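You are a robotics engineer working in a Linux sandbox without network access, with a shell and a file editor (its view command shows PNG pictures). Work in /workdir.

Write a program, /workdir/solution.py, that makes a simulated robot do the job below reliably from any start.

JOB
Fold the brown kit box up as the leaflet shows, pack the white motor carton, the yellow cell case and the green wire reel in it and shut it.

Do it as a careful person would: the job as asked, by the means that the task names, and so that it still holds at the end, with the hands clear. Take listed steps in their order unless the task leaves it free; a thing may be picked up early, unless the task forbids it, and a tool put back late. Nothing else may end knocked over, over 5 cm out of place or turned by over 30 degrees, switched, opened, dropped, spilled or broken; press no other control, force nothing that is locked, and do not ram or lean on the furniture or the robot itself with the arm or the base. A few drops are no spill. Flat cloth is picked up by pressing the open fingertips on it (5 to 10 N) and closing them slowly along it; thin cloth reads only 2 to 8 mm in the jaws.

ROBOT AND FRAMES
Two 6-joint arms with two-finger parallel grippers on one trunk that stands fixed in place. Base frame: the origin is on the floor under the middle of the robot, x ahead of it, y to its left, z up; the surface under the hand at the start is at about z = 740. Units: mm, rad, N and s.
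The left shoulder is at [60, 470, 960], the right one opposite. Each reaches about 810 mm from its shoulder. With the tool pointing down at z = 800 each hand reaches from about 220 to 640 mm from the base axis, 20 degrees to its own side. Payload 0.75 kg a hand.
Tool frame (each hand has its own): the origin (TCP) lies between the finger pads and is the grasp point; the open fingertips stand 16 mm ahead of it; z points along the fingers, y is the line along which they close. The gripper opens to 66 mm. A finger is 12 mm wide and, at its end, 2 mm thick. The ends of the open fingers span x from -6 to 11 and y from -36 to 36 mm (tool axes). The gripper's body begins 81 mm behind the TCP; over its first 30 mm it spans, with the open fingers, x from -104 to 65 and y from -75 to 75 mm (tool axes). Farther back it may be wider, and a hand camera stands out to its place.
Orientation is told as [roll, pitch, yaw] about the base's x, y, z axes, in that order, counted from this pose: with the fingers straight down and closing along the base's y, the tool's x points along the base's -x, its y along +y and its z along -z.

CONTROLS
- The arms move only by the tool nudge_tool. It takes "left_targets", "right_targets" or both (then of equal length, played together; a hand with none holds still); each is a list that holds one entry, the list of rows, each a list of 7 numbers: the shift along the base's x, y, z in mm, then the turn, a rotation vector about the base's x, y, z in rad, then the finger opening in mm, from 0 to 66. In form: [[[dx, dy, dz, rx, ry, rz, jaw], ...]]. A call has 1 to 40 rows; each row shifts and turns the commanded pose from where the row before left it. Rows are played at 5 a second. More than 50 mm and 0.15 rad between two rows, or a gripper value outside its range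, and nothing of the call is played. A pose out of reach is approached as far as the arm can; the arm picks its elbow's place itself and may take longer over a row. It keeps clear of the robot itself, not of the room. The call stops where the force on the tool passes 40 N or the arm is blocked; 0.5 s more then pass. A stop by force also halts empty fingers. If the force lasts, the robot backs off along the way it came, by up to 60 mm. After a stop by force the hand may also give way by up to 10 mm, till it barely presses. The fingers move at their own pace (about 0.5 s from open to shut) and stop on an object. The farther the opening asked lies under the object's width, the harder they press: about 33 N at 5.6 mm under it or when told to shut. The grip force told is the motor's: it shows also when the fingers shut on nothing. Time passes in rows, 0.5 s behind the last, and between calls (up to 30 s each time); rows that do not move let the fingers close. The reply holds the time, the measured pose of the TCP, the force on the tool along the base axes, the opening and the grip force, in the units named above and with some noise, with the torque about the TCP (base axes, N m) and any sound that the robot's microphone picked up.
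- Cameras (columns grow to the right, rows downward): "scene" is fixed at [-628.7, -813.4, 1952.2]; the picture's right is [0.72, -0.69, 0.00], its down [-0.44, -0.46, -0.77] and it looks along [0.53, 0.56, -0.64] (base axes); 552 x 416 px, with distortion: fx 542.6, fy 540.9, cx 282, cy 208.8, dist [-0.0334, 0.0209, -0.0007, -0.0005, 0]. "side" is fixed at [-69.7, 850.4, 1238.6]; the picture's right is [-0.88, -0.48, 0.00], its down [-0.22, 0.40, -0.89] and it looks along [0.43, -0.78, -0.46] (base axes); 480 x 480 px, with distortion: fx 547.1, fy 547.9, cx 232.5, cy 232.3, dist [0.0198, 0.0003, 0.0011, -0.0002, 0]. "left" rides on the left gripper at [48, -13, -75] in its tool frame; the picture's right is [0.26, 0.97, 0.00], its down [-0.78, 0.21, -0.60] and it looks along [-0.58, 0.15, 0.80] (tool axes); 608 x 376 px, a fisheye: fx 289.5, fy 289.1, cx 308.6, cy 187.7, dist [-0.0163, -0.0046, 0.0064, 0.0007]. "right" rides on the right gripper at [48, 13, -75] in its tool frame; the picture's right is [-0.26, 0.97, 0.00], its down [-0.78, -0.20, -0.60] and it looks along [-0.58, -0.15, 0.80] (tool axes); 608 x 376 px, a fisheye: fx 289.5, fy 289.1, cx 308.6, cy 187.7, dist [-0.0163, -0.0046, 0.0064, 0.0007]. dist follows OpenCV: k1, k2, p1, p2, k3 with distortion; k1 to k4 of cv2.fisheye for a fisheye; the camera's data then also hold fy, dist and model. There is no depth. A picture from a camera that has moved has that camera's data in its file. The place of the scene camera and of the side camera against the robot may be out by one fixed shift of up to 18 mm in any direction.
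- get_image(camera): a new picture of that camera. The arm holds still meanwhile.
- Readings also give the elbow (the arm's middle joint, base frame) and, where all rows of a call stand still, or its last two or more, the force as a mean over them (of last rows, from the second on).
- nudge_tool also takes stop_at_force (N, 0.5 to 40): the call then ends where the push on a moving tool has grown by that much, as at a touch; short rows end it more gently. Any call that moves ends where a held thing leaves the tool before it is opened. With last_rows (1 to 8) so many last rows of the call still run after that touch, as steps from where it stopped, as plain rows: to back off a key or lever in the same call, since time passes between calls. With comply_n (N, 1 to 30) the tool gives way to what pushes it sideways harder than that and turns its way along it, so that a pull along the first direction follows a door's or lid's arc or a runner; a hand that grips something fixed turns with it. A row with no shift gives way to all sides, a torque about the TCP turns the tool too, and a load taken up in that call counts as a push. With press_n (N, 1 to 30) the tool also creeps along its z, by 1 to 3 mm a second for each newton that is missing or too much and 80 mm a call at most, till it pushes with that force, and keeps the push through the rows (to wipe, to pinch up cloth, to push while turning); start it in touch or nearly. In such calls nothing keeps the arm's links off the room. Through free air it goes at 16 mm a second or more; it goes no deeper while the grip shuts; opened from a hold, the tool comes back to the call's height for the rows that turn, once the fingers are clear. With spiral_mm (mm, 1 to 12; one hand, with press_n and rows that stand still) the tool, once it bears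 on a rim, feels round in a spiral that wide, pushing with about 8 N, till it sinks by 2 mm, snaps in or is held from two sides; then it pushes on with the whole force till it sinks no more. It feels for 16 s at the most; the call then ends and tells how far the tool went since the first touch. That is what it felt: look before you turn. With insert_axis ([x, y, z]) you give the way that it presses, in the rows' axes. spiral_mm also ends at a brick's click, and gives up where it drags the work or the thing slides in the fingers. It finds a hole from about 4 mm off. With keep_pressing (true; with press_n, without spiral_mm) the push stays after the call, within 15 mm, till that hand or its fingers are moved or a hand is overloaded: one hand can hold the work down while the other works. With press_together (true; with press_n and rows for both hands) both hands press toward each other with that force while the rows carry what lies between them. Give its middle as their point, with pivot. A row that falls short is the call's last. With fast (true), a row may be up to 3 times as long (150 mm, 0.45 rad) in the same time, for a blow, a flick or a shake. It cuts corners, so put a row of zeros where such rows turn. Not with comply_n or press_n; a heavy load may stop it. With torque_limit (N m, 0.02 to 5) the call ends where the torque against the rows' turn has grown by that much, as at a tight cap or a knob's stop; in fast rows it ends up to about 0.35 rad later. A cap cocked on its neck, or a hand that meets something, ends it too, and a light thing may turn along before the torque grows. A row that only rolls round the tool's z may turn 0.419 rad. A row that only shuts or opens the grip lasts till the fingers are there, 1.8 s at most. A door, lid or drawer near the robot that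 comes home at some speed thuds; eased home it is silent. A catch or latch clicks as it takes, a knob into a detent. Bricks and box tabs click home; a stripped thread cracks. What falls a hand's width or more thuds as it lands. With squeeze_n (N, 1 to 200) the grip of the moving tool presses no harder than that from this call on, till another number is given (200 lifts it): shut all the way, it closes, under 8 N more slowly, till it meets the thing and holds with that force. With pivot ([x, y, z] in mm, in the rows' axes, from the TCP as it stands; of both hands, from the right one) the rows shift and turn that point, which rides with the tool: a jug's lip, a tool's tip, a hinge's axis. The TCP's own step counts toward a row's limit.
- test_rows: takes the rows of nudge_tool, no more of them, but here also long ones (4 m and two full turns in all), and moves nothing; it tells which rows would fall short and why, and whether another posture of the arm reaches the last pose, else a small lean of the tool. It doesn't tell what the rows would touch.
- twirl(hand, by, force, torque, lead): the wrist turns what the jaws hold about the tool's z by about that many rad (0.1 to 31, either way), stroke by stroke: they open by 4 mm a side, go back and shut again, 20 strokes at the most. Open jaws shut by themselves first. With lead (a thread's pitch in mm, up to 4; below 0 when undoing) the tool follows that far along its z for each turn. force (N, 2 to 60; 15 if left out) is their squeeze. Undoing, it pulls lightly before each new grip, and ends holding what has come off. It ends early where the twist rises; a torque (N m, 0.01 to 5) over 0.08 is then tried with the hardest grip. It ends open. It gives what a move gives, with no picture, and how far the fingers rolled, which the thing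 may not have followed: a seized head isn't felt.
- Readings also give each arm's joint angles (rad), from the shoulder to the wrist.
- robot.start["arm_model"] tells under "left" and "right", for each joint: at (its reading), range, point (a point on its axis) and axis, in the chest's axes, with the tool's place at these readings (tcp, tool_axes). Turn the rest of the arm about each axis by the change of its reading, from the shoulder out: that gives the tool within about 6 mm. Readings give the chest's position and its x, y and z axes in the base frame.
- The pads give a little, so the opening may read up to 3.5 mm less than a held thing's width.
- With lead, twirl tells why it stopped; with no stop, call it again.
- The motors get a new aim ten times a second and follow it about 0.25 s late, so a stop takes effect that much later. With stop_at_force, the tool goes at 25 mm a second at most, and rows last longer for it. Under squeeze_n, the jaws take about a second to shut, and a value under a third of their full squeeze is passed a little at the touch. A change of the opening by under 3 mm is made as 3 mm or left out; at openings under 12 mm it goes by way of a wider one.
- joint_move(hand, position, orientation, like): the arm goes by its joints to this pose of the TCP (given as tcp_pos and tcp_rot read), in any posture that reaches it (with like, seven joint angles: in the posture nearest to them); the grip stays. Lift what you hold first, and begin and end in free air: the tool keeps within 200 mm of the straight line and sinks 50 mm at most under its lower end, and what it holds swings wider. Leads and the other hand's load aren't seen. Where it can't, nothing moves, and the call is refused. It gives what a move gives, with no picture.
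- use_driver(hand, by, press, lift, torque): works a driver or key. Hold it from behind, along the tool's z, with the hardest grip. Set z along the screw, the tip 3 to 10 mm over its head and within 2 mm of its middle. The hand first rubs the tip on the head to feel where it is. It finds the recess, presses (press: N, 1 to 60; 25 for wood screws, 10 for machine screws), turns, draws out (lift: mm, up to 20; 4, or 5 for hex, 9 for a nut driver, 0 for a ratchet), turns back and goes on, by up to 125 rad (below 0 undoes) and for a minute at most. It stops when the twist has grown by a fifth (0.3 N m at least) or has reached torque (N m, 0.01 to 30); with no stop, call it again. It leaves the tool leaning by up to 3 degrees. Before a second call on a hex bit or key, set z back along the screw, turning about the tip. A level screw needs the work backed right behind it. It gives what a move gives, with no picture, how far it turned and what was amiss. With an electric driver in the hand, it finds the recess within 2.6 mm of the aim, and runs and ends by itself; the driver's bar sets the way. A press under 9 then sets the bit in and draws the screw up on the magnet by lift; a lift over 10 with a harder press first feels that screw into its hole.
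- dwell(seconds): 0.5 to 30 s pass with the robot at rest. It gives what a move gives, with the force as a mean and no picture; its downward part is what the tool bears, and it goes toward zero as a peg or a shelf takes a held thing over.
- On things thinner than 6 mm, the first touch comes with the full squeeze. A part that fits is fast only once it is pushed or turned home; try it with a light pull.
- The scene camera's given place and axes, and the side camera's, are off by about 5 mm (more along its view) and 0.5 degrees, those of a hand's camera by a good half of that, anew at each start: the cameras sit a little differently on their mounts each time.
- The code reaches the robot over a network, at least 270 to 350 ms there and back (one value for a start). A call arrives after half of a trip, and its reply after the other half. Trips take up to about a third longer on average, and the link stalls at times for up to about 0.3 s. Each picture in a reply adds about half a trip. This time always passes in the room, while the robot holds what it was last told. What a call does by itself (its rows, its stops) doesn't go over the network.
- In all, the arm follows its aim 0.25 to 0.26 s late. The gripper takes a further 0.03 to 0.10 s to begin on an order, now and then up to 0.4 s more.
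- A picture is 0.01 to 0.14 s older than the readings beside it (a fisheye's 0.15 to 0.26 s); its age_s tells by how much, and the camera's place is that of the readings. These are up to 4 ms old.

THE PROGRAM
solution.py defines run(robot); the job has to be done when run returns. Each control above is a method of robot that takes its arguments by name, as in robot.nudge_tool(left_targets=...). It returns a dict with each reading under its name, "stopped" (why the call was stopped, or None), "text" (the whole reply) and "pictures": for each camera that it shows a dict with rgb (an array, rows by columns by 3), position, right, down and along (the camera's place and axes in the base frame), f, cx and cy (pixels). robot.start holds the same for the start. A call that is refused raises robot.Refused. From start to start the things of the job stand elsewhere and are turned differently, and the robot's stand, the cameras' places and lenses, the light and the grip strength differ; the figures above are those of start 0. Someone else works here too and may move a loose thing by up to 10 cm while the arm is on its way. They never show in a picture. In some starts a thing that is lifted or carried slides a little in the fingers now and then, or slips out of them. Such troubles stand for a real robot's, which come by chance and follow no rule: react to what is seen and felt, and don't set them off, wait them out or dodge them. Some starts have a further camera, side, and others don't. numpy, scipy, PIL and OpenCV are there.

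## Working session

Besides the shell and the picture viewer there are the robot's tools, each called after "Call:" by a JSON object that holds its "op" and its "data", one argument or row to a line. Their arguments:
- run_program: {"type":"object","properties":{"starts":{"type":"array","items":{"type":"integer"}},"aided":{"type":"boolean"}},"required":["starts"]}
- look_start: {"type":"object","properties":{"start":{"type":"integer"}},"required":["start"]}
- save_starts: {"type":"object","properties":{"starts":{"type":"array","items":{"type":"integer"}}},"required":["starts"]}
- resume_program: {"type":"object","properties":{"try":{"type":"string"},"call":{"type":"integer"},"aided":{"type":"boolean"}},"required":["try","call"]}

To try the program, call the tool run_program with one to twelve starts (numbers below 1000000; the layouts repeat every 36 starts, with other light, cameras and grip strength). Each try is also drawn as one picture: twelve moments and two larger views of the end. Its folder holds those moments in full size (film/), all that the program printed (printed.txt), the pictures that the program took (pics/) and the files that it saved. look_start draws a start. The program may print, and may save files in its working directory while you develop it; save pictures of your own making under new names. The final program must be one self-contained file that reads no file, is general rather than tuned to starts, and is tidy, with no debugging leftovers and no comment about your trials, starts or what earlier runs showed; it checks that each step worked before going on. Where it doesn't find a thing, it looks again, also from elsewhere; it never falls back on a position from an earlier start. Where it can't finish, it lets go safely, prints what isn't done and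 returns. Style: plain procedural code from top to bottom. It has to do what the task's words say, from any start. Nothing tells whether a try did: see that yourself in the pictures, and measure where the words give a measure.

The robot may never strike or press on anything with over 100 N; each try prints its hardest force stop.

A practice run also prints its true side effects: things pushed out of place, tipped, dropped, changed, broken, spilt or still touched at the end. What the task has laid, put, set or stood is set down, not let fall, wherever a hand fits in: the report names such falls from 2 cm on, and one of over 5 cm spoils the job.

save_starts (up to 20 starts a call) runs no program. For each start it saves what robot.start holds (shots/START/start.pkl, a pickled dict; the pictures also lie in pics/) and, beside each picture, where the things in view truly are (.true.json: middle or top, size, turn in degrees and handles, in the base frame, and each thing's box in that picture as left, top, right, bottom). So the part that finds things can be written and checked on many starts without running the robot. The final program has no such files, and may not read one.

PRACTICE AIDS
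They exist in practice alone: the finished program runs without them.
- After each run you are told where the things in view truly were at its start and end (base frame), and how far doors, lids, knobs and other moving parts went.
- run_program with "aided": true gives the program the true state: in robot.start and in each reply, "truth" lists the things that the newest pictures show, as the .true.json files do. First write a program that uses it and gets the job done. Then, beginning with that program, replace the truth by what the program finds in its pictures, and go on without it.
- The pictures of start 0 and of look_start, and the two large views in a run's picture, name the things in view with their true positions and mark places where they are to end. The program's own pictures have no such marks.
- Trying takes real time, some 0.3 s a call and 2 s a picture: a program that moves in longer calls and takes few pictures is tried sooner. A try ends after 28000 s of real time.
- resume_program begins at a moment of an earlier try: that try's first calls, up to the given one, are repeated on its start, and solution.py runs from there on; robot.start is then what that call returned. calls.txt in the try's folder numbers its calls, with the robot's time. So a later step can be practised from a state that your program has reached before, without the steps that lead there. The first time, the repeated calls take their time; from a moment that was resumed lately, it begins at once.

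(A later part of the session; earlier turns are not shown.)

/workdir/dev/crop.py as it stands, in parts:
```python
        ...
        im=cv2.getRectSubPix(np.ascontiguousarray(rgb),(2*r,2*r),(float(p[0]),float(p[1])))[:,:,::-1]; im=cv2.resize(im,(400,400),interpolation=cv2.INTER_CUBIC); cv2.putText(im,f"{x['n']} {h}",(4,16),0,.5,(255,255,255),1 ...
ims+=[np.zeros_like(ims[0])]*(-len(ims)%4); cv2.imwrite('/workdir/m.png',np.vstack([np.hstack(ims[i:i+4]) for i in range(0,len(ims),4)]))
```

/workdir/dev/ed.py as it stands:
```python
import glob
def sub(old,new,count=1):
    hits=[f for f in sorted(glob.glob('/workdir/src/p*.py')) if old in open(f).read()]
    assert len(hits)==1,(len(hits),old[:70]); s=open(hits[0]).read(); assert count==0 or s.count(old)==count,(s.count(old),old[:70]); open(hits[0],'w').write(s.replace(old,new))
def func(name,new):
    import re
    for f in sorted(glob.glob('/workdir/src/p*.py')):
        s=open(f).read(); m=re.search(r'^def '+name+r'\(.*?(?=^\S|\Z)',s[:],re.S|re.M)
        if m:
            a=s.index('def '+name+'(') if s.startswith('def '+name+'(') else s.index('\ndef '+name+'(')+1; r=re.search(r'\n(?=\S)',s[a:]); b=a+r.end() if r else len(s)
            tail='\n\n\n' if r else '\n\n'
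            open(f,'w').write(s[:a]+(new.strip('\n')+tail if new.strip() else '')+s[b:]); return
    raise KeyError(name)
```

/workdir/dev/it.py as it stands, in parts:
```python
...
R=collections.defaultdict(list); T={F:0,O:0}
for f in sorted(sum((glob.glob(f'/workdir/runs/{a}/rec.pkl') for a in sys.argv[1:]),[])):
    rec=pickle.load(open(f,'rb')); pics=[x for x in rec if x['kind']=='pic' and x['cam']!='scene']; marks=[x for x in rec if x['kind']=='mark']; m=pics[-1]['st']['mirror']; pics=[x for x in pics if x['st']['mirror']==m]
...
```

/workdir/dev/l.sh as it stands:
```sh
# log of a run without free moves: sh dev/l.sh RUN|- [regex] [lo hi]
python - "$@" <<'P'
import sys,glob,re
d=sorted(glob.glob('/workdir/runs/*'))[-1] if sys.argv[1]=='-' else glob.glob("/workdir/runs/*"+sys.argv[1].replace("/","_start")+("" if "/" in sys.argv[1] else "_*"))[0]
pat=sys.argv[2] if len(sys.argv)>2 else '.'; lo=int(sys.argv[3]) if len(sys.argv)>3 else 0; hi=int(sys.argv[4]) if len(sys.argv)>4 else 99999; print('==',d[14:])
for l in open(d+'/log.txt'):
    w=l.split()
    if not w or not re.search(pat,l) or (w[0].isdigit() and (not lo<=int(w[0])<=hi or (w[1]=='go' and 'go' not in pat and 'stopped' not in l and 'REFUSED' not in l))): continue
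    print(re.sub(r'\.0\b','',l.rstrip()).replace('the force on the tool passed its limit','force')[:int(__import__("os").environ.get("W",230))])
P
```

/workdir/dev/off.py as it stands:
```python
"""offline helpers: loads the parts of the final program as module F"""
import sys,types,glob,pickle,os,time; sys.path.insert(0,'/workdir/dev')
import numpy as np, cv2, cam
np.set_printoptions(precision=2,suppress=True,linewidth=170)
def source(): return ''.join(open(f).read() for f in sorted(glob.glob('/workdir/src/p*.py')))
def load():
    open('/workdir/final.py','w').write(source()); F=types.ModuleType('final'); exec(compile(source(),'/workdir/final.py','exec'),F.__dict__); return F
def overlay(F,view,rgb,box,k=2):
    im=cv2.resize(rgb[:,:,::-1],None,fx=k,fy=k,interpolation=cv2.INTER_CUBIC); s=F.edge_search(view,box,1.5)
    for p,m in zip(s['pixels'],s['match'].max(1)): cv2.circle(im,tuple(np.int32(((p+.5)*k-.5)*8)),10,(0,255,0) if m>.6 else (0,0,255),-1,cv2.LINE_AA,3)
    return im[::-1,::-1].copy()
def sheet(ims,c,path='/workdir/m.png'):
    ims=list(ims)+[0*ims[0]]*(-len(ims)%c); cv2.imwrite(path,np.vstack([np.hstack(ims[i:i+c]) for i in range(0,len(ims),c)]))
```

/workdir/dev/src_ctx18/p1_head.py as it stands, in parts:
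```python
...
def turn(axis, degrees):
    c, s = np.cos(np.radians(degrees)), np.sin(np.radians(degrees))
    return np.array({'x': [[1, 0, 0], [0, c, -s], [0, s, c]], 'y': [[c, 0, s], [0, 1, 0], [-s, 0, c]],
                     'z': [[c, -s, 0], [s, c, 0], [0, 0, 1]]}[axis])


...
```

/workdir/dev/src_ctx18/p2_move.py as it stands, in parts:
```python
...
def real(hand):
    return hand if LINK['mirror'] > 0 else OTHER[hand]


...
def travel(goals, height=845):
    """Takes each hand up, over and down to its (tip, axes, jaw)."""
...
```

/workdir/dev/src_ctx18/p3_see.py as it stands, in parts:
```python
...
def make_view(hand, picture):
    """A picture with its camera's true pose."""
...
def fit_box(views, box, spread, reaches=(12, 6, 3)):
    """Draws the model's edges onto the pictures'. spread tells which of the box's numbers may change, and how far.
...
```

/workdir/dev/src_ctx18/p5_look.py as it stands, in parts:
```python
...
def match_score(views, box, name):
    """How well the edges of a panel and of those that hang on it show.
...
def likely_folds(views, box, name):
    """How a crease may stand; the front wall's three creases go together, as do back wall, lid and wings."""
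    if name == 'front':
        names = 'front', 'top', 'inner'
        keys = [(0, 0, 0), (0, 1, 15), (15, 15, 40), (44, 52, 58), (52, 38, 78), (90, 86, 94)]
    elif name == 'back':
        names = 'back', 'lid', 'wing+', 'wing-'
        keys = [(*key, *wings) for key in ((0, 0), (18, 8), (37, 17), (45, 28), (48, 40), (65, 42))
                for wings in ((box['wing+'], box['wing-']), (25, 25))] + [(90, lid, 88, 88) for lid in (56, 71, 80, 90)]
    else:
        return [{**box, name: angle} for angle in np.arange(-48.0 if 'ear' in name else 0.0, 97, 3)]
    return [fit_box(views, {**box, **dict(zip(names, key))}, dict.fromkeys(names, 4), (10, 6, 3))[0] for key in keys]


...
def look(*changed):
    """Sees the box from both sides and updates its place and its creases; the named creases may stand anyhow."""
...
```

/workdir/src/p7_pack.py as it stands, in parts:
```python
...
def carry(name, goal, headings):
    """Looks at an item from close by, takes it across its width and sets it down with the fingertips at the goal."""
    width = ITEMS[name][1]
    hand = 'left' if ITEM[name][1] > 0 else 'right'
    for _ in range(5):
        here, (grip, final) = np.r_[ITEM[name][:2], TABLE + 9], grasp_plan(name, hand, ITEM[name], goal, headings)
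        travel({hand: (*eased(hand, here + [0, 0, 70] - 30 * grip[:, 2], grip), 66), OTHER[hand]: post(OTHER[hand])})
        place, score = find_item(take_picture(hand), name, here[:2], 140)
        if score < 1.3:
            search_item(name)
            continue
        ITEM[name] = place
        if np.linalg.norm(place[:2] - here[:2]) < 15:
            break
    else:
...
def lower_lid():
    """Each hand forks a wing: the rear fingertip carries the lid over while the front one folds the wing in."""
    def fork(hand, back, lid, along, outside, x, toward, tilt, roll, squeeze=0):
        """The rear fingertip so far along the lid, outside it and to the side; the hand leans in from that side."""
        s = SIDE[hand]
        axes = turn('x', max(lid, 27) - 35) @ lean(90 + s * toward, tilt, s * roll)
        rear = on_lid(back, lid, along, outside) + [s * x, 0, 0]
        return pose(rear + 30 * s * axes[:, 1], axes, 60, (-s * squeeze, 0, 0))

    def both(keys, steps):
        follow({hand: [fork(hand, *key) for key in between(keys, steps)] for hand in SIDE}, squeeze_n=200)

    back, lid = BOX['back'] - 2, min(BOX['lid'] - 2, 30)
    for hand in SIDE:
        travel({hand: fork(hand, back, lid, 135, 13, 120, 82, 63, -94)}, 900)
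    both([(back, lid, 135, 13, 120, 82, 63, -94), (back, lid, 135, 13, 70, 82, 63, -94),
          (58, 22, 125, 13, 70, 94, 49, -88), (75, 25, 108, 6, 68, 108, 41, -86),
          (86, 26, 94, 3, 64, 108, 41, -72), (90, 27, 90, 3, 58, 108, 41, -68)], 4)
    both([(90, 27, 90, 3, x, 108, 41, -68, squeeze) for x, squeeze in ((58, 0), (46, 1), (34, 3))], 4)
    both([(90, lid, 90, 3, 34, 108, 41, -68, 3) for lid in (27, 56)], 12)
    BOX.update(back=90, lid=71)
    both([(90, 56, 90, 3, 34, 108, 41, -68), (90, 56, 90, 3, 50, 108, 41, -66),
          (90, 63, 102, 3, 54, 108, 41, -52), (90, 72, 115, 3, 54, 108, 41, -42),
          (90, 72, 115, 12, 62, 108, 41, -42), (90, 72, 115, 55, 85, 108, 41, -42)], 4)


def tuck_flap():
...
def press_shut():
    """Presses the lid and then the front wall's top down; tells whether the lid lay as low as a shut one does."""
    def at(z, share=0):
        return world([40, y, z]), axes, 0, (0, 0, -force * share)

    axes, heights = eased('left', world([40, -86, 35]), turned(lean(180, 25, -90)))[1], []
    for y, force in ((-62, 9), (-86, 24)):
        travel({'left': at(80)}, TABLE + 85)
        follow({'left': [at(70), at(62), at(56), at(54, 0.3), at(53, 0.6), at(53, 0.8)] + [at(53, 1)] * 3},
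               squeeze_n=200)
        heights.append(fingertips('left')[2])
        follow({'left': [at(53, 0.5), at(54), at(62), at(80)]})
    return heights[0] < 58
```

```bash
cd /workdir/dev; cat > /tmp/e.py <<'E'
from ed import *
sub("axes = turn('x', max(lid, 27) - 35) @","axes = turn('x', max(back + lid, 117) - 125) @")
sub("""    back, lid = BOX['back'] - 2, min(BOX['lid'] - 2, 30)
    for hand in SIDE:
        travel({hand: fork(hand, back, lid, 135, 13, 120, 82, 63, -94)}, 900)
    both([(back, lid, 135, 13, 120, 82, 63, -94), (back, lid, 135, 13, 70, 82, 63, -94),
          (58, 22, 125, 13, 70, 94, 49, -88), (75, 25, 108, 6, 68, 108, 41, -86),
          (86, 26, 94, 3, 64, 108, 41, -72), (90, 27, 90, 3, 58, 108, 41, -68)], 4)
    both([(90, 27, 90, 3, x, 108, 41, -68, squeeze) for x, squeeze in ((58, 0), (46, 1), (34, 3))], 4)
    both([(90, lid, 90, 3, 34, 108, 41, -68, 3) for lid in (27, 56)], 12)
""","""    back, lid = BOX['back'] - 2, min(BOX['lid'] - 2, 30)
    start = back, lid, 135, 13, 120, 82, 63, -94
    if BOX['lid'] < 33:
        rise = [(back, lid, 135, 13, 70, 82, 63, -94), (58, 22, 125, 13, 70, 94, 49, -88),
                (75, 25, 108, 6, 68, 108, 41, -86), (86, 26, 94, 3, 64, 108, 41, -72)]
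        over = [(90, 27, 90), (90, 56, 90)]
    else:   # a lid that has sprung open again leans further, so its wings have to go in sooner
        rise, over = [(back, 38, 120, 13, 70, 94, 49, -88)], [(55, 44, 90), (65, 42, 93), (90, 40, 93), (90, 56, 90)]
    for hand in SIDE:
        travel({hand: fork(hand, *start)}, 900)
    both([start, *rise, (*over[0], 3, 58, 108, 41, -68)], 4)
    both([(*over[0], 3, x, 108, 41, -68, squeeze) for x, squeeze in ((58, 0), (46, 1), (34, 3))], 4)
    both([(*key, 3, 34, 108, 41, -68, 3) for key in over], 12)
""")
E
PYTHONPATH=. python /tmp/e.py; cd ..; grep -h "press_shut:13" runs/11[23]_*/log.txt | grep -v " go " | awk '{print $6}' | tr -d ']' | awk '$1<70' | paste - - | sort -n | tr '\n' ';'; cat dev/fr.py | head -30; sed -n 150,292p src/p3_see.py
```

```text
35.9	35.0;43.8	48.6;44.1	49.0;44.5	50.8;44.6	49.4;44.7	50.6;44.9	50.3;44.9	51.6;45.1	51.4;45.6	50.6;import off,pickle,sys
import numpy as np, cv2
F=off.load()
def views_of(o):
    V=[]
    for x in o['pics']:
        st=x['st']; F.LINK['mirror']=st['mirror']
        for g in F.SIDE: F.ARM[g]=dict(st['ARM'][g],brightest=o['bright'][g])
        p=dict(x['pic']); p['rgb']=cv2.imdecode(p['rgb'],1); V.append(F.filtered(F.make_view(F.real(x['cam']),p)))
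    return V
def cases():
    for o in pickle.load(open('/workdir/cache/fronts.pkl','rb')):
        if o['bright'] and o['run']>'093': yield o
if __name__=='__main__':
    last=None; k=0
    for o in cases():
        L=o['look']; t=L['true']; k=k+1 if o['run']==last else 0; last=o['run']
        if t['front']>85 and k>1 and o['run']>'100': continue
        V=views_of(o); box={**L['after'],'front':90}
        G=F.likely_folds(V,box,'front'); S=[F.match_score(V,g,'front') for g in G]; b=int(np.argmax(S[:-1]))
        own=np.isin(F.MARK_PANEL,[1,2,3])
        def share(g):
            ss=[F.edge_search(v,g,1.5) for v in V]; m=np.concatenate([s['match'].max(1)[own[s['keep']]&(s['facing']>.2)] for s in ss]); return (m>0.55).mean(),len(m)
        print(o['run'][:3]+'/'+o['run'][9:].ljust(2),'C' if t['front']>85 else 'O','closed %.0f %.2f open %.0f %.2f'%(S[-1],share(G[-1])[0],S[b],share(G[b])[0]),[round(G[b][n]) for n in('front','top','inner')],flush=True)
    return {**view, 'light': light, 'warmth': warmth, 'hue': hue, 'clear': clear, 'brown': brown, 'slopes': slopes,
            'steepest': cv2.dilate(np.hypot(*cv2.split(slopes)[:2]), np.ones((7, 7))),
            'bends': np.dstack([derivative(grey, 1.2, *order) for order in ((2, 0), (1, 1), (0, 2))])}


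# ---------------------------------------------------------------- finding the box in pictures

def visible_marks(view, box):
    """The edge marks that no panel hides: their numbers, their places on their panels, and whether they lie flat."""
    axes, origins = placed(box)
    own = axes[MARK_PANEL]
    points = np.einsum('nij,nj->ni', own, MARK_AT) + origins[MARK_PANEL]
    to_eye = np.einsum('nji,nj->ni', own, view['eye'] - points)
    flat = (np.einsum('nj,j->n', own[:, :, 2], axes[0, :, 2]) > 0.995) & (points[:, 2] < origins[0, 2] + 25)
    fold = np.array([box.get(name, 0) for name in PANELS])[MARK_PANEL]
    face = np.sign(to_eye[:, 2])
    outline = (MARK_KIND == 'o') | (MARK_KIND == 'c') & ~flat
    spots = MARK_AT.copy()
    spots[:, 2] = face * np.where(outline & ((to_eye * MARK_OUT).sum(1) > 0), -1.0, 1.5)
    inside = (MARK_KIND == 'h') & (face > 0)
    spots -= MARK_OUT * (inside * 1.5 * np.tan(np.radians(np.clip(fold, 0, 110)) / 2))[:, None]
    spots += MARK_OUT * ((MARK_KIND == 'c') & flat & (MARK_PANEL > 0))[:, None]
    points = np.einsum('nij,nj->ni', own, spots) + origins[MARK_PANEL]
    eyes = np.einsum('pji,pj->pi', axes, view['eye'] - origins)[:, None]
    ends = np.einsum('pji,pnj->pni', axes, points - origins[:, None])
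    share = eyes[..., 2:] / (eyes[..., 2:] - ends[..., 2:] + 1e-9)
    cells = np.clip(eyes + share * (ends - eyes) + 400.5, 0, 799).astype(int)
    numbers = np.arange(len(PANELS))[:, None]
    hidden = (PANEL_MAP[cells[..., 1], cells[..., 0]] == numbers) & (numbers != MARK_PANEL)
    hidden &= (share[..., 0] > 0) & (share[..., 0] < 1)
    keep = np.flatnonzero(~hidden.any(0))
    return keep, spots[keep], flat[keep], np.abs(unit(to_eye)[keep, 2])


def mark_pixels(view, frames, keep, spots):
    axes, origins = frames
    return project(view, np.einsum('nij,nj->ni', axes[MARK_PANEL[keep]], spots) + origins[MARK_PANEL[keep]])


def edge_search(view, box, reach):
    """How much the picture looks like each mark's edge, at steps of up to reach pixels across that edge."""
    keep, spots, flat, facing = visible_marks(view, box)
    upright = 'z' not in box
    frames, out, kind = placed(box), MARK_OUT[keep], MARK_KIND[keep][:, None]
    pixels = mark_pixels(view, frames, keep, spots)
    along = mark_pixels(view, frames, keep, spots + np.cross([0, 0, 1], out)) - pixels
    across = unit(along[:, ::-1] * [1, -1])
    across *= np.where(((mark_pixels(view, frames, keep, spots + out) - pixels) * across).sum(1) < 0, -1, 1)[:, None]
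    steps = np.arange(-reach, reach + 0.1, 0.5 if reach < 10 else 1.0)
    line = pixels[:, None] + steps[:, None] * across[:, None]
    patch = line[:, :, None] + np.linspace(-4, 4, 5)[:, None] * along[:, None, None]
    slopes, bends = sample(view['slopes'], patch).mean(2), sample(view['bends'], patch).mean(2)
    nx, ny = across[:, :1], across[:, 1:]
    step = (slopes[..., 0] * nx + slopes[..., 1] * ny) / 0.04
    steepest = sample(view['steepest'], patch).mean(2) / 0.04 + 1e-6
    hue = -(slopes[..., 2] * nx + slopes[..., 3] * ny) / 0.011
    groove = (bends[..., 0] * nx * nx + 2 * bends[..., 1] * nx * ny + bends[..., 2] * ny * ny) / 0.01
    lying = np.where(kind == 'o', 0.5 * np.minimum(np.abs(step), 1.6) + 0.7 * np.clip(hue, -1, 1)
                     + 0.2 * np.clip(step, -1, 1), np.clip(groove / np.where(kind == 'h', 1, 2.5), -1, 1.3))
    lying *= np.where(kind == 'o', np.clip(2.5 / steepest, 0, 1) ** 2, 1)
    raised = np.minimum(0.6 * np.log2(1 + np.abs(step)), 1.4) * np.clip(np.abs(step) / steepest / 0.7, 0, 1) ** 2
    raised = np.maximum(raised, np.clip(groove / 2, 0, 1.4) * np.clip(3 / steepest, 0, 1) ** 2)
    match = np.where(flat[:, None] | (kind == 'h'), np.maximum(lying, 0.7 * raised * upright), raised)
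    valid = sample(view['clear' if upright else 'brown'], line) > 0.9
    use = (valid.mean(1) > 0.5) & (np.linalg.norm(along, axis=1) > 0.25)
    return {'keep': keep[use], 'spots': spots[use], 'pixels': pixels[use], 'across': across[use], 'steps': steps,
            'match': (match * valid)[use], 'flat': flat[use], 'facing': facing[use]}


def fit_box(views, box, spread, reaches=(12, 6, 3)):
    """Draws the model's edges onto the pictures'. spread tells which of the box's numbers may change, and how far.

    Returns the box, the information matrix of those numbers, and how many marks found their edge of how many in view.
    """
    names, prior = list(spread), np.array(list(spread.values()), float) ** -2
    first = np.array([box.get(name, 0.0) for name in names])
    values = first.copy()

    def with_values(numbers):
        return {**box, **dict(zip(names, numbers))}

    for reach in reaches:
        searches = [edge_search(view, with_values(values), reach) for view in views]
        match, steps = np.concatenate([s['match'] for s in searches]), searches[0]['steps']

        def shifts(numbers):
            frames = placed(with_values(numbers))
            moved = [mark_pixels(view, frames, s['keep'], s['spots']) - s['pixels'] for view, s in zip(views, searches)]
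            return np.concatenate([(by * s['across']).sum(1) for by, s in zip(moved, searches)])

        slope = np.array([shifts(values + 0.1 * e) / 0.1 for e in np.eye(len(names))]).T
        liking = np.exp(4 * np.minimum(match, 1.1) + 1.5 * match) * (match > 0.15)
        move = np.zeros(len(names))
        for width in np.repeat([0.55 * reach, 0.4 * reach, 0.3 * reach], 3):
            miss = steps - (slope @ move)[:, None]
            weights = liking * np.exp(-0.5 * (miss / width) ** 2)
            total = weights.sum(1) + 1e-9
            sure = total / (total + 12 * width / (steps[1] - steps[0]))
            mean = (weights * miss).sum(1) / total
            variance = (weights * miss ** 2).sum(1) / total - mean ** 2
            trust = sure / (0.15 * variance + 0.25 + (0.25 * width) ** 2)
            information = slope.T @ (trust[:, None] * slope)
            move += np.linalg.solve(information + np.diag(prior),
                                    slope.T @ (trust * mean) - prior * (values + move - first))
        values = values + move
    return with_values(values), information, sure.sum(), len(sure)


def blank_guesses(views):
    """Likely places of the flat blank, which is a shade darker and less yellow than the table; the best first."""
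    xs, ys = np.arange(-160, 1000, 5), np.arange(-700, 760, 5)
    grid = table_points(xs, ys)
    card, weight = 0, 0.05
    for view in views:
        pixels = project(view, grid)
        known = sample(view['brown'], pixels)
        shade = sample(cv2.GaussianBlur(view['hue'] / 0.08 - view['light'] / 0.2, (0, 0), 1), pixels) * known
        shade -= cv2.GaussianBlur(shade, (0, 0), 7) / (cv2.GaussianBlur(known, (0, 0), 7) + 1e-3)
        share = known * (400 / np.linalg.norm(grid - view['eye'], axis=-1)) ** 4
        card, weight = card + share * np.clip(shade, -0.3, 0.3), weight + share
    blank = np.float32(PANEL_MAP < 255)
    for x, y, _ in MARK_AT[MARK_KIND != 'o']:
        cv2.circle(blank, (int(x) + 400, int(y) + 400), 5, 1.7, -1)
    blank = cv2.GaussianBlur(blank, (0, 0), 6) - cv2.GaussianBlur(blank, (0, 0), 35)
    around = table_points(np.arange(-400, 401, 5), np.arange(-400, 401, 5), 0)
    peaks = []
    for yaw in range(0, 360, 3):
        shape = sample(blank, (around @ turn('z', yaw))[..., :2] + 400)
        _, score, _, (column, row) = cv2.minMaxLoc(cv2.matchTemplate(np.float32(card / weight), shape, cv2.TM_CCORR))
        peaks.append((score, xs[row] + 400.0, ys[column] + 400.0, float(yaw)))
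    guesses = []
    for _, x, y, yaw in sorted(peaks, reverse=True):
        if all(abs(wrapped(yaw - other['yaw'])) > 12 for other in guesses):
            guesses.append({'x': x, 'y': y, 'yaw': yaw})
    return guesses[:5]


def blank_in_view(view, box):
    """The flat blank's full pose as one camera sees it, which takes in that camera's own error."""
    spread = {'x': 30, 'y': 30, 'z': 12, 'roll': 3, 'pitch': 3, 'yaw': 5}
    starts = [box] + [{**box, key: box[key] + shift} for key in 'xy' for shift in (14, -14)]
    return max((fit_box([view], start, spread, (22, 12, 6, 3)) for start in starts), key=lambda fit: fit[2])
```

```bash
cd /workdir/dev; cat > /tmp/e.py <<'E'
from ed import *
sub("    return heights[0] < 58","    return heights[0] < 58 and heights[1] > 46")
sub('''"""Presses the lid and then the front wall's top down; tells whether the lid lay as low as a shut one does."""''','''"""Presses the lid and then the front wall's top down; tells whether both lay as high as on a shut box."""''')
E
PYTHONPATH=. python /tmp/e.py; cat > lb.py <<'E'
"""re-run look() offline on recorded looks: python lb.py glob changed"""
import off,pickle,sys,glob,time
import numpy as np, cv2
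F=off.load()
def looks(pattern,want):
    for d in sorted(glob.glob('/workdir/runs/'+pattern)):
        rec=pickle.load(open(d+'/rec.pkl','rb')); bright=[x for x in rec if x['kind']=='mark'][0]['bright']
        for i,x in enumerate(rec):
            if x['kind']=='look' and want(x):
                pics=[]
                for y in rec[i-1::-1]:
                    if y['kind']=='pic': pics.insert(0,y)
                    if len(pics)==(4 if x['changed'] else 2): break
                yield d[14:],x,pics,bright
def replay(x,pics,bright):
    st=pics[0]['st']; F.LINK.update(mirror=st['mirror'],seen=x['seen']); F.BOX.clear(); F.BOX.update(x['before']); V=[]
    for y in pics:
        for g in F.SIDE: F.ARM[g]=dict(y['st']['ARM'][g],brightest=bright[g])
        p=dict(y['pic']); p['rgb']=cv2.imdecode(p['rgb'],1); V.append(F.make_view(F.real(y['cam']),p))
    it=iter(V*9); F.travel=lambda *a:None; F.take_picture=lambda h:next(it); F.post=lambda *a:None
    try: F.look(*x['changed'])
    except F.Trouble as e: return None
    return dict(F.BOX)
if __name__=='__main__':
    for name,x,pics,bright in looks(sys.argv[1],lambda x:x['changed']==('back',) and not 750<x['n']<2000*(sys.argv[1]=='113_start6')):
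        b=replay(x,pics,bright); t=x['true']; a=x['after']
        f=lambda b:'none' if not b else '%5.1f %5.1f %3.0f %3.0f'%(b['x']-t['x'],b['y']-t['y'],b['back'],b['lid'])
        print(name,x['n'],'true %3.0f %3.0f'%(t['back'],t['lid']),'| was',f(a),'| now',f(b),flush=True)
E
cat > /tmp/e.py <<'E'
from ed import *
sub("""    return [fit_box(views, {**box, **dict(zip(names, key))}, dict.fromkeys(names, 4), (10, 6, 3))[0] for key in keys]""",
"""    spread = dict.fromkeys(names + ('x', 'y') * (name == 'back'), 4)
    return [fit_box(views, {**box, **dict(zip(names, key))}, spread, (10, 6, 3))[0] for key in keys]""")
E
PYTHONPATH=. python /tmp/e.py; (PYTHONPATH=.:$PYTHONPATH python lb.py 113_start6 & PYTHONPATH=.:$PYTHONPATH python lb.py 116_start6; wait)
```

```text
113_start6 550 true  39  16 | was  -2.4   2.4  38  18 | now  -2.3   2.4  38  18
116_start6 780 true  50  44 | was -11.1   4.7  82  96 | now -10.9   4.4  82  96
113_start6 650 true  90  64 | was  -1.6   3.5  89  66 | now  -1.6   3.5  89  66
113_start6 664 true  46  41 | was  -5.2   3.9  51  37 | now  -5.3   3.9  51  37
116_start6 800 true  50  44 | was -10.8   4.6  82  96 | now -10.9   4.5  82  96
113_start6 684 true  50  43 | was -14.7   3.9  82  96 | now  -9.7   4.1  77 101
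113_start6 704 true  50  43 | was  -9.9   4.1  77 101 | now  -1.1   5.0  49  43
113_start6 736 true  50  43 | was  -1.8   4.8  50  42 | now  -0.8   4.9  49  43
```

```bash
cd /workdir/dev; cat > /tmp/t.py <<'E'
from lb import *
for name,x,pics,bright in looks('116_start6',lambda x:x['changed']==('back',)):
    l0=F.likely_folds
    def lf(views,box,name):
        G=l0(views,box,name); print('located',round(box['x']-x['true']['x'],1))
        for g in G: print('  ',[round(g[k]) for k in('back','lid','wing+','wing-')],round(g['x']-x['true']['x'],1),round(F.match_score(views,g,name),1))
        t={**x['true'],'y':x['true']['y']+4}; print('truth',F.match_score(views,F.fit_box(views,t,dict.fromkeys(('x','y','back','lid'),3),(6,3))[0],name))
        return G
    F.likely_folds=lf; replay(x,pics,bright)
    im=[cv2.imdecode(y['pic']['rgb'],1)[...,::-1] for y in pics]; cv2.imwrite('/workdir/m.png',np.vstack([np.hstack(im[:2]),np.hstack(im[2:])])); break
E
PYTHONPATH=.:$PYTHONPATH python /tmp/t.py
```

```text
located -13.8
   [0, -1, 76, 73] -11.9 -132.7
   [0, -1, 27, 24] -11.9 -139.8
   [33, -7, 74, 81] -10.8 -83.1
   [29, -2, 23, 23] -10.7 -98.5
   [58, -12, 72, 53] -7.4 -11.1
   [47, 0, 38, 30] -11.7 -12.7
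   [46, 26, 94, 44] -7.7 16.3
   [54, 15, 11, 36] -6.8 13.9
   [53, 28, 44, 69] -4.7 45.5
   [50, 32, 19, 21] -6.9 46.2
   [52, 52, 83, 96] -4.9 32.1
   [53, 51, 17, 6] -5.5 12.5
   [84, 62, 88, 94] -11.1 69.8
   [83, 93, 120, 98] -11.5 74.6
   [82, 96, 87, 72] -11.1 103.3
   [83, 94, 88, 80] -11.6 96.7
truth 187.81024696076207
```

View /workdir/m.png

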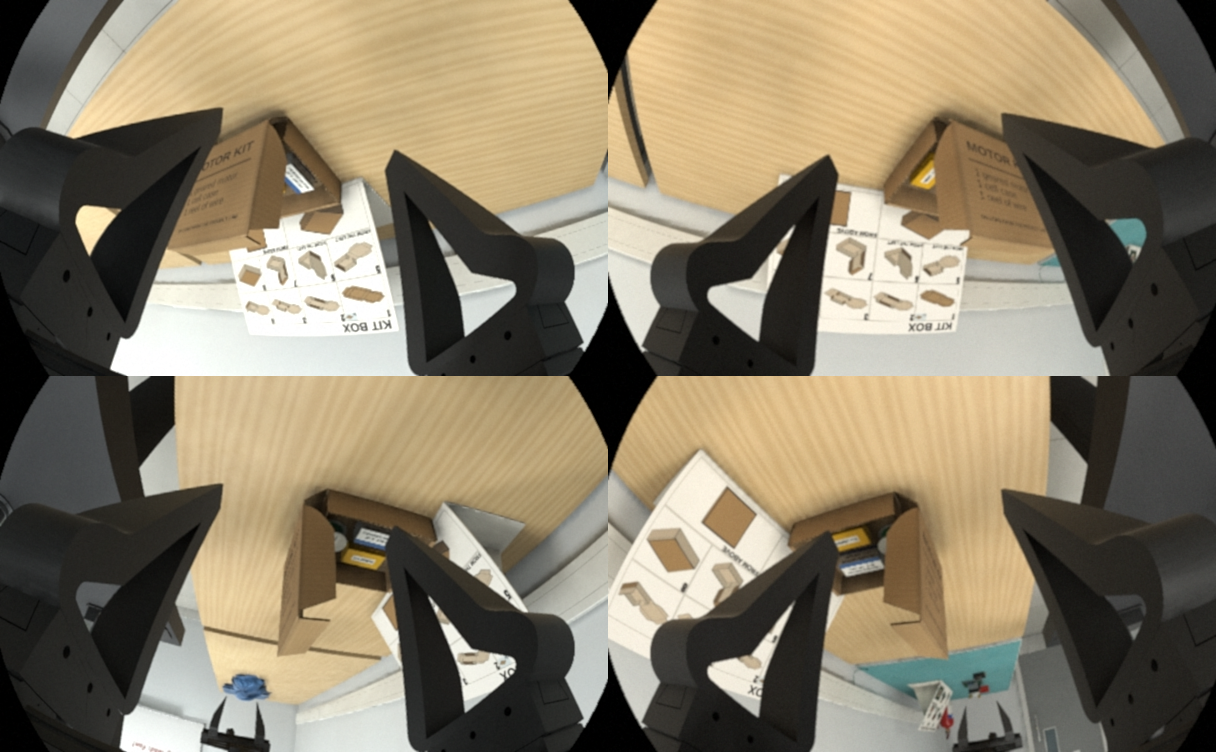

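```bash
cd /workdir/dev; cat > /tmp/e.py <<'E'
from ed import *
sub("""    spread = dict.fromkeys(names + ('x', 'y') * (name == 'back'), 4)
    return [fit_box(views, {**box, **dict(zip(names, key))}, spread, (10, 6, 3))[0] for key in keys]""",
"""    guesses = [{**box, **dict(zip(names, key))} for key in keys]
    if name == 'back':      # a lid that stands elsewhere than thought draws the whole box aside
        guesses = [fit_box(views, guess, {'x': 10, 'y': 10}, (14, 7))[0] for guess in guesses]
    return [fit_box(views, guess, dict.fromkeys(names, 4), (10, 6, 3))[0] for guess in guesses]""")
E
PYTHONPATH=. python /tmp/e.py; (PYTHONPATH=.:$PYTHONPATH python lb.py '113_start[6789]' > /tmp/a.txt & (PYTHONPATH=.:$PYTHONPATH python lb.py 116_start6;PYTHONPATH=.:$PYTHONPATH python lb.py '113_start[013]') > /tmp/b.txt; wait); cat /tmp/a.txt /tmp/b.txt | head -50
```

```text
113_start6 550 true  39  16 | was  -2.4   2.4  38  18 | now  -2.3   2.4  37  18
113_start6 650 true  90  64 | was  -1.6   3.5  89  66 | now  -1.6   3.5  89  66
113_start6 664 true  46  41 | was  -5.2   3.9  51  37 | now  -5.2   3.9  51  38
113_start6 684 true  50  43 | was -14.7   3.9  82  96 | now -11.7   3.9  79  99
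113_start6 704 true  50  43 | was  -9.9   4.1  77 101 | now  -1.0   5.0  49  43
113_start6 736 true  50  43 | was  -1.8   4.8  50  42 | now  -0.6   4.9  48  43
113_start6 768 true  50  43 | was  -1.3   5.1  49  43 | now  -1.1   5.2  49  43
113_start6 800 true  50  43 | was  -0.9   5.1  49  43 | now  -0.6   5.1  48  43
113_start6 832 true  50  43 | was  -0.8   4.9  48  44 | now  -0.6   5.0  48  44
113_start6 864 true  50  43 | was  -1.5   5.2  49  43 | now  -1.2   5.2  49  43
113_start7 600 true  -0  16 | was  -2.7  -1.7  40  15 | now  -2.7  -1.7  39  16
113_start7 710 true  90  66 | was  -2.7  -0.2  90  67 | now  -2.8  -0.2  90  67
113_start7 724 true  90  84 | was  -1.4  -0.1  88  88 | now  -2.3  -0.1  89  87
113_start7 744 true  90  92 | was  -5.1  -0.2  92  90 | now  -5.2  -0.2  92  89
113_start8 600 true  39  16 | was  -0.4  -1.0  40  15 | now  -0.3  -1.0  40  16
113_start8 723 true  90  66 | was   0.2   0.5  89  68 | now  -0.3   0.5  90  68
113_start8 737 true  90  90 | was  -1.1   0.7  90  90 | now  -1.2   0.8  90  90
113_start8 757 true  90  92 | was  -2.8   1.0  91  90 | now  -2.9   1.0  91  90
113_start9 568 true  38  16 | was  -2.4  -3.9  37  18 | now  -2.4  -3.9  36  19
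113_start9 668 true  90  63 | was  -2.9  -3.2  91  64 | now  -2.6  -3.2  91  64
113_start9 682 true  90  73 | was  -3.2  -3.6  90  75 | now  -3.1  -3.6  90  75
113_start9 696 true  90  90 | was  -3.9  -3.7  91  92 | now  -3.9  -3.7  91  92
113_start9 716 true  90  92 | was  -4.2  -3.5  91  93 | now  -4.1  -3.3  91  93
116_start6 780 true  50  44 | was -11.1   4.7  82  96 | now  -1.0   4.9  48  44
116_start6 800 true  50  44 | was -10.8   4.6  82  96 | now  -1.6   4.9  49  44
113_start0 512 true  39  16 | was   7.9   5.2  39  16 | now   7.9   5.2  38  17
113_start0 612 true  90  68 | was   9.7   6.9  88  71 | now   9.7   6.9  88  71
113_start0 626 true  90  90 | was   7.6   6.5  90  91 | now   7.5   6.5  90  91
113_start0 646 true  90  92 | was   6.1   7.0  92  91 | now   6.1   7.0  92  90
113_start1 587 true  39  16 | was   0.9  -7.0  39  16 | now   0.8  -6.9  39  16
113_start1 706 true  90  67 | was  -0.0  -6.6  90  68 | now   0.1  -6.6  90  68
113_start1 720 true  90  90 | was  -1.1  -6.5  91  90 | now  -1.0  -6.5  91  90
113_start1 740 true  90  92 | was  -2.1  -6.6  92  89 | now  -1.7  -6.5  92  90
113_start3 536 true  39  16 | was  -6.3  -4.4  39  16 | now  -6.2  -4.4  38  17
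113_start3 636 true  90  68 | was  -6.1  -3.5  90  70 | now  -6.1  -3.5  90  70
113_start3 650 true  90  90 | was  -6.9  -4.7  90  92 | now  -6.9  -4.7  90  92
113_start3 670 true  90  92 | was  -8.3  -3.9  91  92 | now  -8.5  -3.9  91  94
```

```bash
cd /workdir; cat runs/113_start7/printed.txt | cut -c1-150; W=170 sh dev/l.sh 113/7 "carry|ITEM" 600 700 | sed -E 's/ r\[[^]]*\]//g'; grep -h "ITEM" runs/11[23]*/log.txt | grep -E " (758|759|76[0-9]) " | grep motor | tail -22 | cut -c1-100
```

```text
folding the side- panel: the robot has eased off
pressing the tabs home: stopped in row 3 (right hand): the force on the tool passed its limit at 40 N (the readings are from after the stop); the comm
pressing the tabs home: stopped in row 3 (right hand): the force on the tool passed its limit at 40 N (the readings are from after the stop); the comm
pressing the tabs home: stopped in row 1 (right hand): the force on the tool passed its limit at 40 N (the readings are from after the stop); the comm
pressing the tabs home: the robot has eased off
The box is folded, packed and shut.
== 113_start7
615 ITEM wire reel [360.1 369.9 18] 1.95 true [364 371 -39 754 0]
619 carry:1214 l [361.7 88.8 6.6] d[2.2 0.2 -2.4] F[-0 -1 4] g49.4
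621 carry:1223 l [360.9 88.2 22.1] d[1.4 -0.4 -0.9] F[-1 1 -6] g49.4
625 carry:1227 l [1.2 52.7 8.5] d[1.2 0.7 -3.5] F[-3 -3 3] g49.1
627 carry:1229 l [-0.8 52.9 105.2] d[-0.8 0.9 3.2] F[0 0 -4] g63.1
634 ITEM wire reel [399.5 11.3 -22] 1.99 true [403 12 -24 757 0]
634 ITEM motor carton [408.3 0.7 108] 0.91 true [691 274 -141 755 0]
634 ITEM cell case [546.1 116.1 28] 0.54 true [391 -387 179 751 0]
637 ITEM motor carton [701.2 286.8 38] 1.41 true [691 274 -141 755 0]
640 ITEM motor carton [714 298.2 40] 1.10 true [691 274 -141 755 0]
647 ITEM motor carton [696.7 282.9 38] 1.49 true [691 274 -141 755 0]
651 carry:1214 l [268.5 -250.9 11] d[0.1 -3.9 2] F[-1 -2 3] g38.1
653 carry:1223 l [268.4 -247.1 24.2] d[-0 -0.1 1.2] F[-6 -14 -5] g37.9
657 carry:1227 l [27.5 -24.3 23.5] d[-4.5 -3.3 11.5] F[6 4 12] g35.7
659 carry:1229 l [30.6 -21.6 105.5] d[-1.4 -0.6 3.5] F[1 1 -4] g44.7
666 ITEM wire reel [398.9 11.3 13] 1.84 true [403 12 -24 757 0]
666 ITEM motor carton [464.9 48.3 168] 1.41 true [465 43 173 771 21]
666 ITEM cell case [475.1 38.9 0] 0.59 true [391 -387 179 751 0]
669 ITEM cell case [390.5 -385.5 0] 2.27 true [391 -387 179 751 0]
673 carry:1214 r [-396.5 67.8 7.3] d[-0.9 0.5 -1.7] F[-0 -3 5] g41.6
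675 carry:1223 r [-396.5 68.9 20.8] d[-0.9 1.6 -2.2] F[0 -0 -6] g41.6
679 carry:1227 r [-31.1 -19.4 10.3] d[-0.1 1.6 -1.7] F[-9 6 7] g41.6
681 carry:1229 r [-30.5 -19.7 102.9] d[0.5 1.3 0.9] F[0 -0 -4] g51.7
688 ITEM wire reel [399.5 11.4 -8] 1.99 true [403 12 -24 757 0]
688 ITEM motor carton [461 69.4 0] 1.69 true [464 69 178 761 90]
688 ITEM cell case [471 -22.1 0] 2.26 true [474 -22 0 754 0]
```

```bash
cd /workdir; cat src/p4_find.py; cat > /tmp/t.py <<'E'
from lb import *
rec=pickle.load(open('/workdir/runs/113_start7/rec.pkl','rb')); bright=[x for x in rec if x['kind']=='mark'][0]['bright']
im=[]
for y in rec:
    if y['kind']=='pic' and y['n'] in (637,640,647,666):
        im.append(cv2.imdecode(y['pic']['rgb'],1)[...,::-1])
cv2.imwrite('/workdir/m.png',np.vstack([np.hstack(im[:2]),np.hstack(im[2:])]))
E
cd dev; PYTHONPATH=.:$PYTHONPATH python /tmp/t.py; cat it.py
```

```text
# ---------------------------------------------------------------- finding the items in pictures

ITEMS = {'wire reel': (54, 54, 28), 'motor carton': (78, 36, 30), 'cell case': (74, 42, 22)}


def likeness(view, name):
    """For each pixel: above zero where it has one of the item's colours, below zero where it is table or card."""
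    light, warmth, hue = view['light'], view['warmth'], view['hue']
    yellow = binary_fill_holes((warmth > 0.25) & (hue < -0.25))     # the cell case with its label
    green = (hue < -0.3) & (warmth < -0.3)
    blue = (warmth < -0.8) & ~green
    pale = (warmth < -0.2) & (light > -0.9) & ~green & ~blue
    brown = (warmth >= -0.2) & ~yellow & (light > -1.5)
    worth = {'wire reel': (-1, 1.5, -2, 1), 'motor carton': (-1, -1, 1.5, 1), 'cell case': (1.3, -1, -1, 0)}[name]
    return np.float32(np.dot(np.dstack([yellow, green, blue, pale]), worth) - brown) * view['clear']


def item_score(view, like, name, pose, floor):
    """How well an item at (x, y, yaw) would fill what has its colours, with table or card all round; 2 is perfect."""
    length, width, height = ITEMS[name]
    rim = np.array([heading(a) for a in range(0, 360, 20)]) if name == 'wire reel' else np.array(
        [(1, 1), (-1, 1), (-1, -1), (1, -1)])
    sums = []
    for margin in (0, 6):
        outline = rim * [length / 2 + margin, width / 2 + margin] @ turn('z', -pose[2])[:2, :2] + pose[:2]
        corners = np.concatenate([np.c_[outline, np.full(len(rim), floor + z)] for z in (0, height)])
        pixels = project(view, corners)
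        (left, top), (right, bottom) = np.int32([pixels.min(0), pixels.max(0) + 2]).clip(0)
        hull, part = cv2.convexHull(np.int32((pixels - [left, top]) * 16)), like[top:bottom, left:right]
        inside = (part * cv2.fillConvexPoly(np.zeros_like(part), hull, 1, shift=4)).sum() if part.size else 0
        sums.append(np.array([inside, cv2.contourArea(hull) / 256 + 1]))
    body, ring = sums[0], sums[1] - sums[0]
    return body[0] / body[1] - ring[0] / ring[1]


def find_item(view, name, near=(450, 0), within=620, floor=TABLE):
    """The item's best (x, y, yaw) within so far of a place, and its score."""
    like = likeness(filtered(view), name)
    grid = table_points(near[0] + np.arange(-within, within, 4), near[1] + np.arange(-within, within, 4), floor + 20)
    plan = sample(like, project(view, grid))
    blobs = cv2.GaussianBlur(plan, (0, 0), 4) - cv2.GaussianBlur(plan, (0, 0), 11) + 0.5 * cv2.blur(plan, (7, 7))
    blobs *= (np.abs(grid[..., 0] - 480) < 290) & (np.linalg.norm(grid - view['eye'], axis=-1) < 750)
    peaks = np.argwhere((blobs == cv2.dilate(blobs, np.ones((15, 15)))) & (blobs > 0.3))
    best = np.r_[near, 0], 0

    def score(pose):
        return item_score(view, like, name, pose, floor)

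    for row, column in sorted(peaks.tolist(), key=lambda cell: -blobs[cell[0], cell[1]])[:5]:
        starts = product((-16, 0, 16), (-16, 0, 16), (0,) if name == 'wire reel' else range(0, 180, 20))
        pose = max((np.r_[grid[row, column, :2], 0] + start for start in starts), key=score)
        for size in (10, 10, 6, 6, 4, 4, 2, 2, 1, 1, 0.5):
            for axis in turn('z', -pose[2]) * [size, size, 2 * size]:
                pose = max((pose, pose + axis, pose - axis), key=score)
        best = max(best, (pose, score(pose)), key=lambda found: found[1])
    return best

"""item finding, old against new, on recorded pictures: python it.py run-glob..."""
import pickle,glob,sys,types,time,numpy as np,off,cv2,collections
F=off.load(); O=types.ModuleType('o'); exec(open('/tmp/old_final.py').read(),O.__dict__); O.ARM=F.ARM; O.LINK=F.LINK; O.BOX=F.BOX
R=collections.defaultdict(list); T={F:0,O:0}
for f in sorted(sum((glob.glob(f'/workdir/runs/{a}/rec.pkl') for a in sys.argv[1:]),[])):
    rec=pickle.load(open(f,'rb')); pics=[x for x in rec if x['kind']=='pic' and x['cam']!='scene']; marks=[x for x in rec if x['kind']=='mark']; m=pics[-1]['st']['mirror']; pics=[x for x in pics if x['st']['mirror']==m]
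    F.LINK['mirror']=m; last=pics[-1]['st']; o=last['off']
    for g in F.SIDE: F.ARM[g]=dict(last['ARM'][g],brightest=-9)
    def view(x):
        h=F.real(x['cam']); F.ARM[h]['q']=x['st']['ARM'][h]['q']; p=dict(x['pic']); p['rgb']=cv2.imdecode(p['rgb'],1); return F.make_view(h,p)
    for x in pics[:26]: F.filtered(view(x))
    for x in pics[:30]+pics[30::4]:
        v=view(x); cl=F.filtered(v)['clear']
        for n,t in x['items'].items():
            if t is None or t[3]>760 or x['st']['BOX'].get('back',0)>20: continue
            c=np.r_[t[:2]+o,760]; u=F.project(v,c+[[0,0,0],[40,0,0],[-40,0,0],[0,40,0],[0,-40,0]])
            if F.sample(cl,u).min()<.9 or np.linalg.norm(c-v['eye'])>520: continue
            r=[]
            for M in (O,F):
                t0=time.time(); p,s=M.find_item(v,n); T[M]+=time.time()-t0; r+=[s,np.linalg.norm(p[:2]-c[:2]),0 if n=='wire reel' else abs((p[2]-t[2]+90)%180-90)]
            R[n].append(r)
            if r[3]<1.5 or r[4]>12 or r[5]>12: print(f.split('/')[3],x['n'],n,np.array(r))
for n,r in R.items():
    r=np.array(r); print(n,len(r),'found old/new',(r[:,0]>1.5).sum(),(r[:,3]>1.5).sum(),'median',np.median(r,0))
print(T.values())
```

View /workdir/m.png

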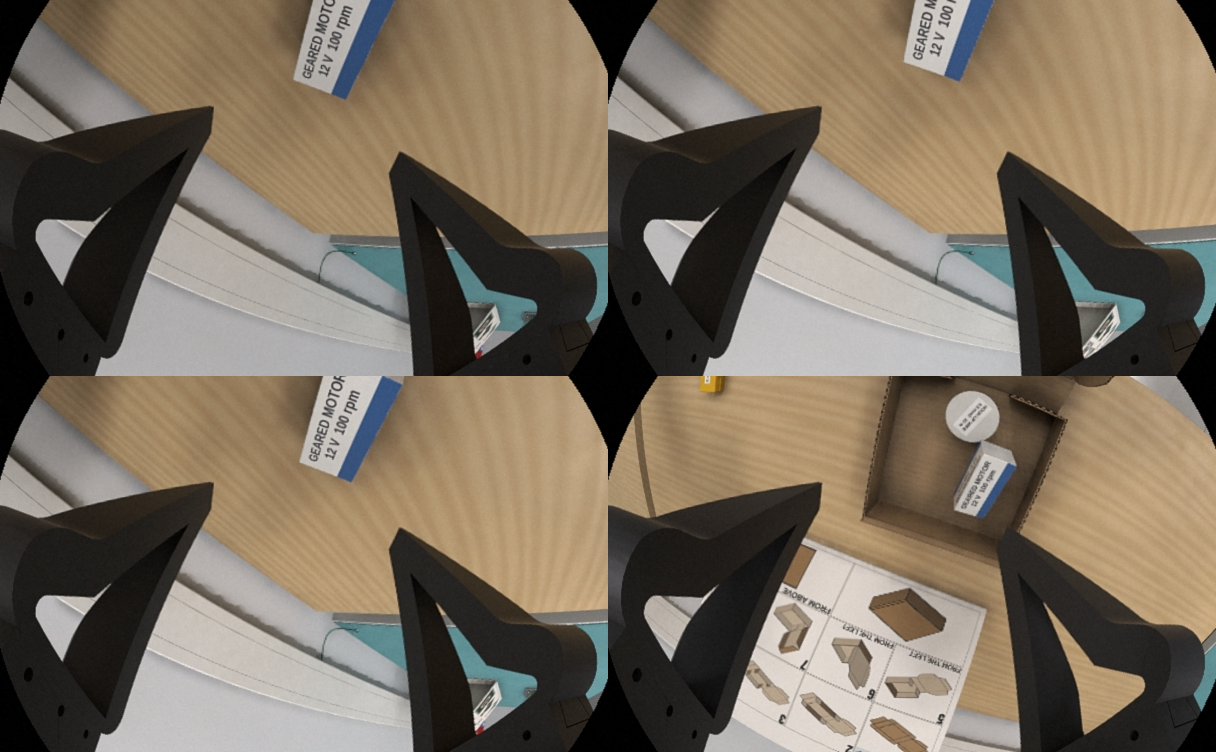

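```bash
cd /workdir/dev; cat > /tmp/e.py <<'E'
from ed import *
sub("here + [0, 0, 70] - 30 * grip[:, 2], grip)","here - 105 * grip[:, 2], grip)")
E
PYTHONPATH=. python /tmp/e.py; cd ..; python - <<'E'
import glob,re,collections,numpy as np
R=collections.defaultdict(list)
for f in sorted(glob.glob('runs/1[01]*/log.txt')):
    if f<'runs/105': continue
    for l in open(f):
        m=re.match(r'(\d+) ITEM (\w+ \w+) \[(.*?)\] ([\d.-]+) true \[(.*?)\]',l)
        if m:
            t=list(map(float,m[5].split())); p=list(map(float,m[3].split())); z={'w':757,'m':758,'c':754}[m[2][0]]
            inside=abs(t[0]-454)<90 and abs(t[1]-15)<90 and t[3]>=z-0.5
            e=np.hypot(t[0]-p[0],t[1]-p[1])
            if inside: R[m[2],'in'].append(float(m[4]))
            elif e<40: R[m[2],'close'].append(float(m[4]))
for k,v in sorted(R.items()): print(k,len(v),np.round(sorted(v)[:9],2),'med',np.median(v))
E
```

```text
('cell case', 'close') 53 [0.69 0.78 0.78 0.79 0.8  0.8  0.81 0.82 0.84] med 1.91
('cell case', 'in') 47 [0.38 0.5  0.51 0.51 0.51 0.52 0.52 0.52 0.53] med 1.81
('motor carton', 'close') 49 [0.89 1.1  1.23 1.41 1.49 1.53 1.67 1.68 1.9 ] med 2.0
('motor carton', 'in') 72 [0.35 0.45 0.47 0.5  0.51 0.51 0.52 0.53 0.53] med 1.95
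('wire reel', 'close') 40 [1.45 1.88 1.93 1.93 1.95 1.96 1.96 1.96 1.97] med 1.99
('wire reel', 'in') 101 [0.23 0.47 0.47 0.48 0.49 0.5  0.5  0.5  0.51] med 1.95
```

```bash
cd /workdir; python - <<'E'
import glob,re,collections,numpy as np
for f in sorted(glob.glob('runs/1[01]*/log.txt')):
    if f<'runs/100': continue
    for l in open(f):
        m=re.match(r'(\d+) ITEM (\w+ \w+) \[(.*?)\] ([\d.-]+) true \[(.*?)\]',l)
        if m:
            t=list(map(float,m[5].split())); p=list(map(float,m[3].split())); z={'w':757,'m':758,'c':754}[m[2][0]]
            inside=abs(t[0]-454)<90 and abs(t[1]-15)<90 and t[3]>=z-0.5
            if inside and 1.0<float(m[4])<1.8: print(f[5:-8],l.strip()[:100])
E
```

```text
101_start20 638 ITEM cell case [472.7 -17.9 0.0] 1.40 true [468.0 -21.0 1.0 754.0 0.0]
113_start11 588 ITEM wire reel [395.6 19.2 8.0] 1.75 true [392.0 23.0 -89.0 757.0 0.0]
113_start11 588 ITEM motor carton [462.9 38.4 178.0] 1.78 true [458.0 42.0 179.0 758.0 0.0]
113_start7 666 ITEM motor carton [464.9 48.3 168.0] 1.41 true [465.0 43.0 173.0 771.0 21.0]
113_start7 688 ITEM motor carton [461.0 69.4 0.0] 1.69 true [464.0 69.0 178.0 761.0 90.0]
116_start6 803 ITEM wire reel [586.7 59.5 0.0] 1.09 true [503.0 7.0 -101.0 757.0 0.0]
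```

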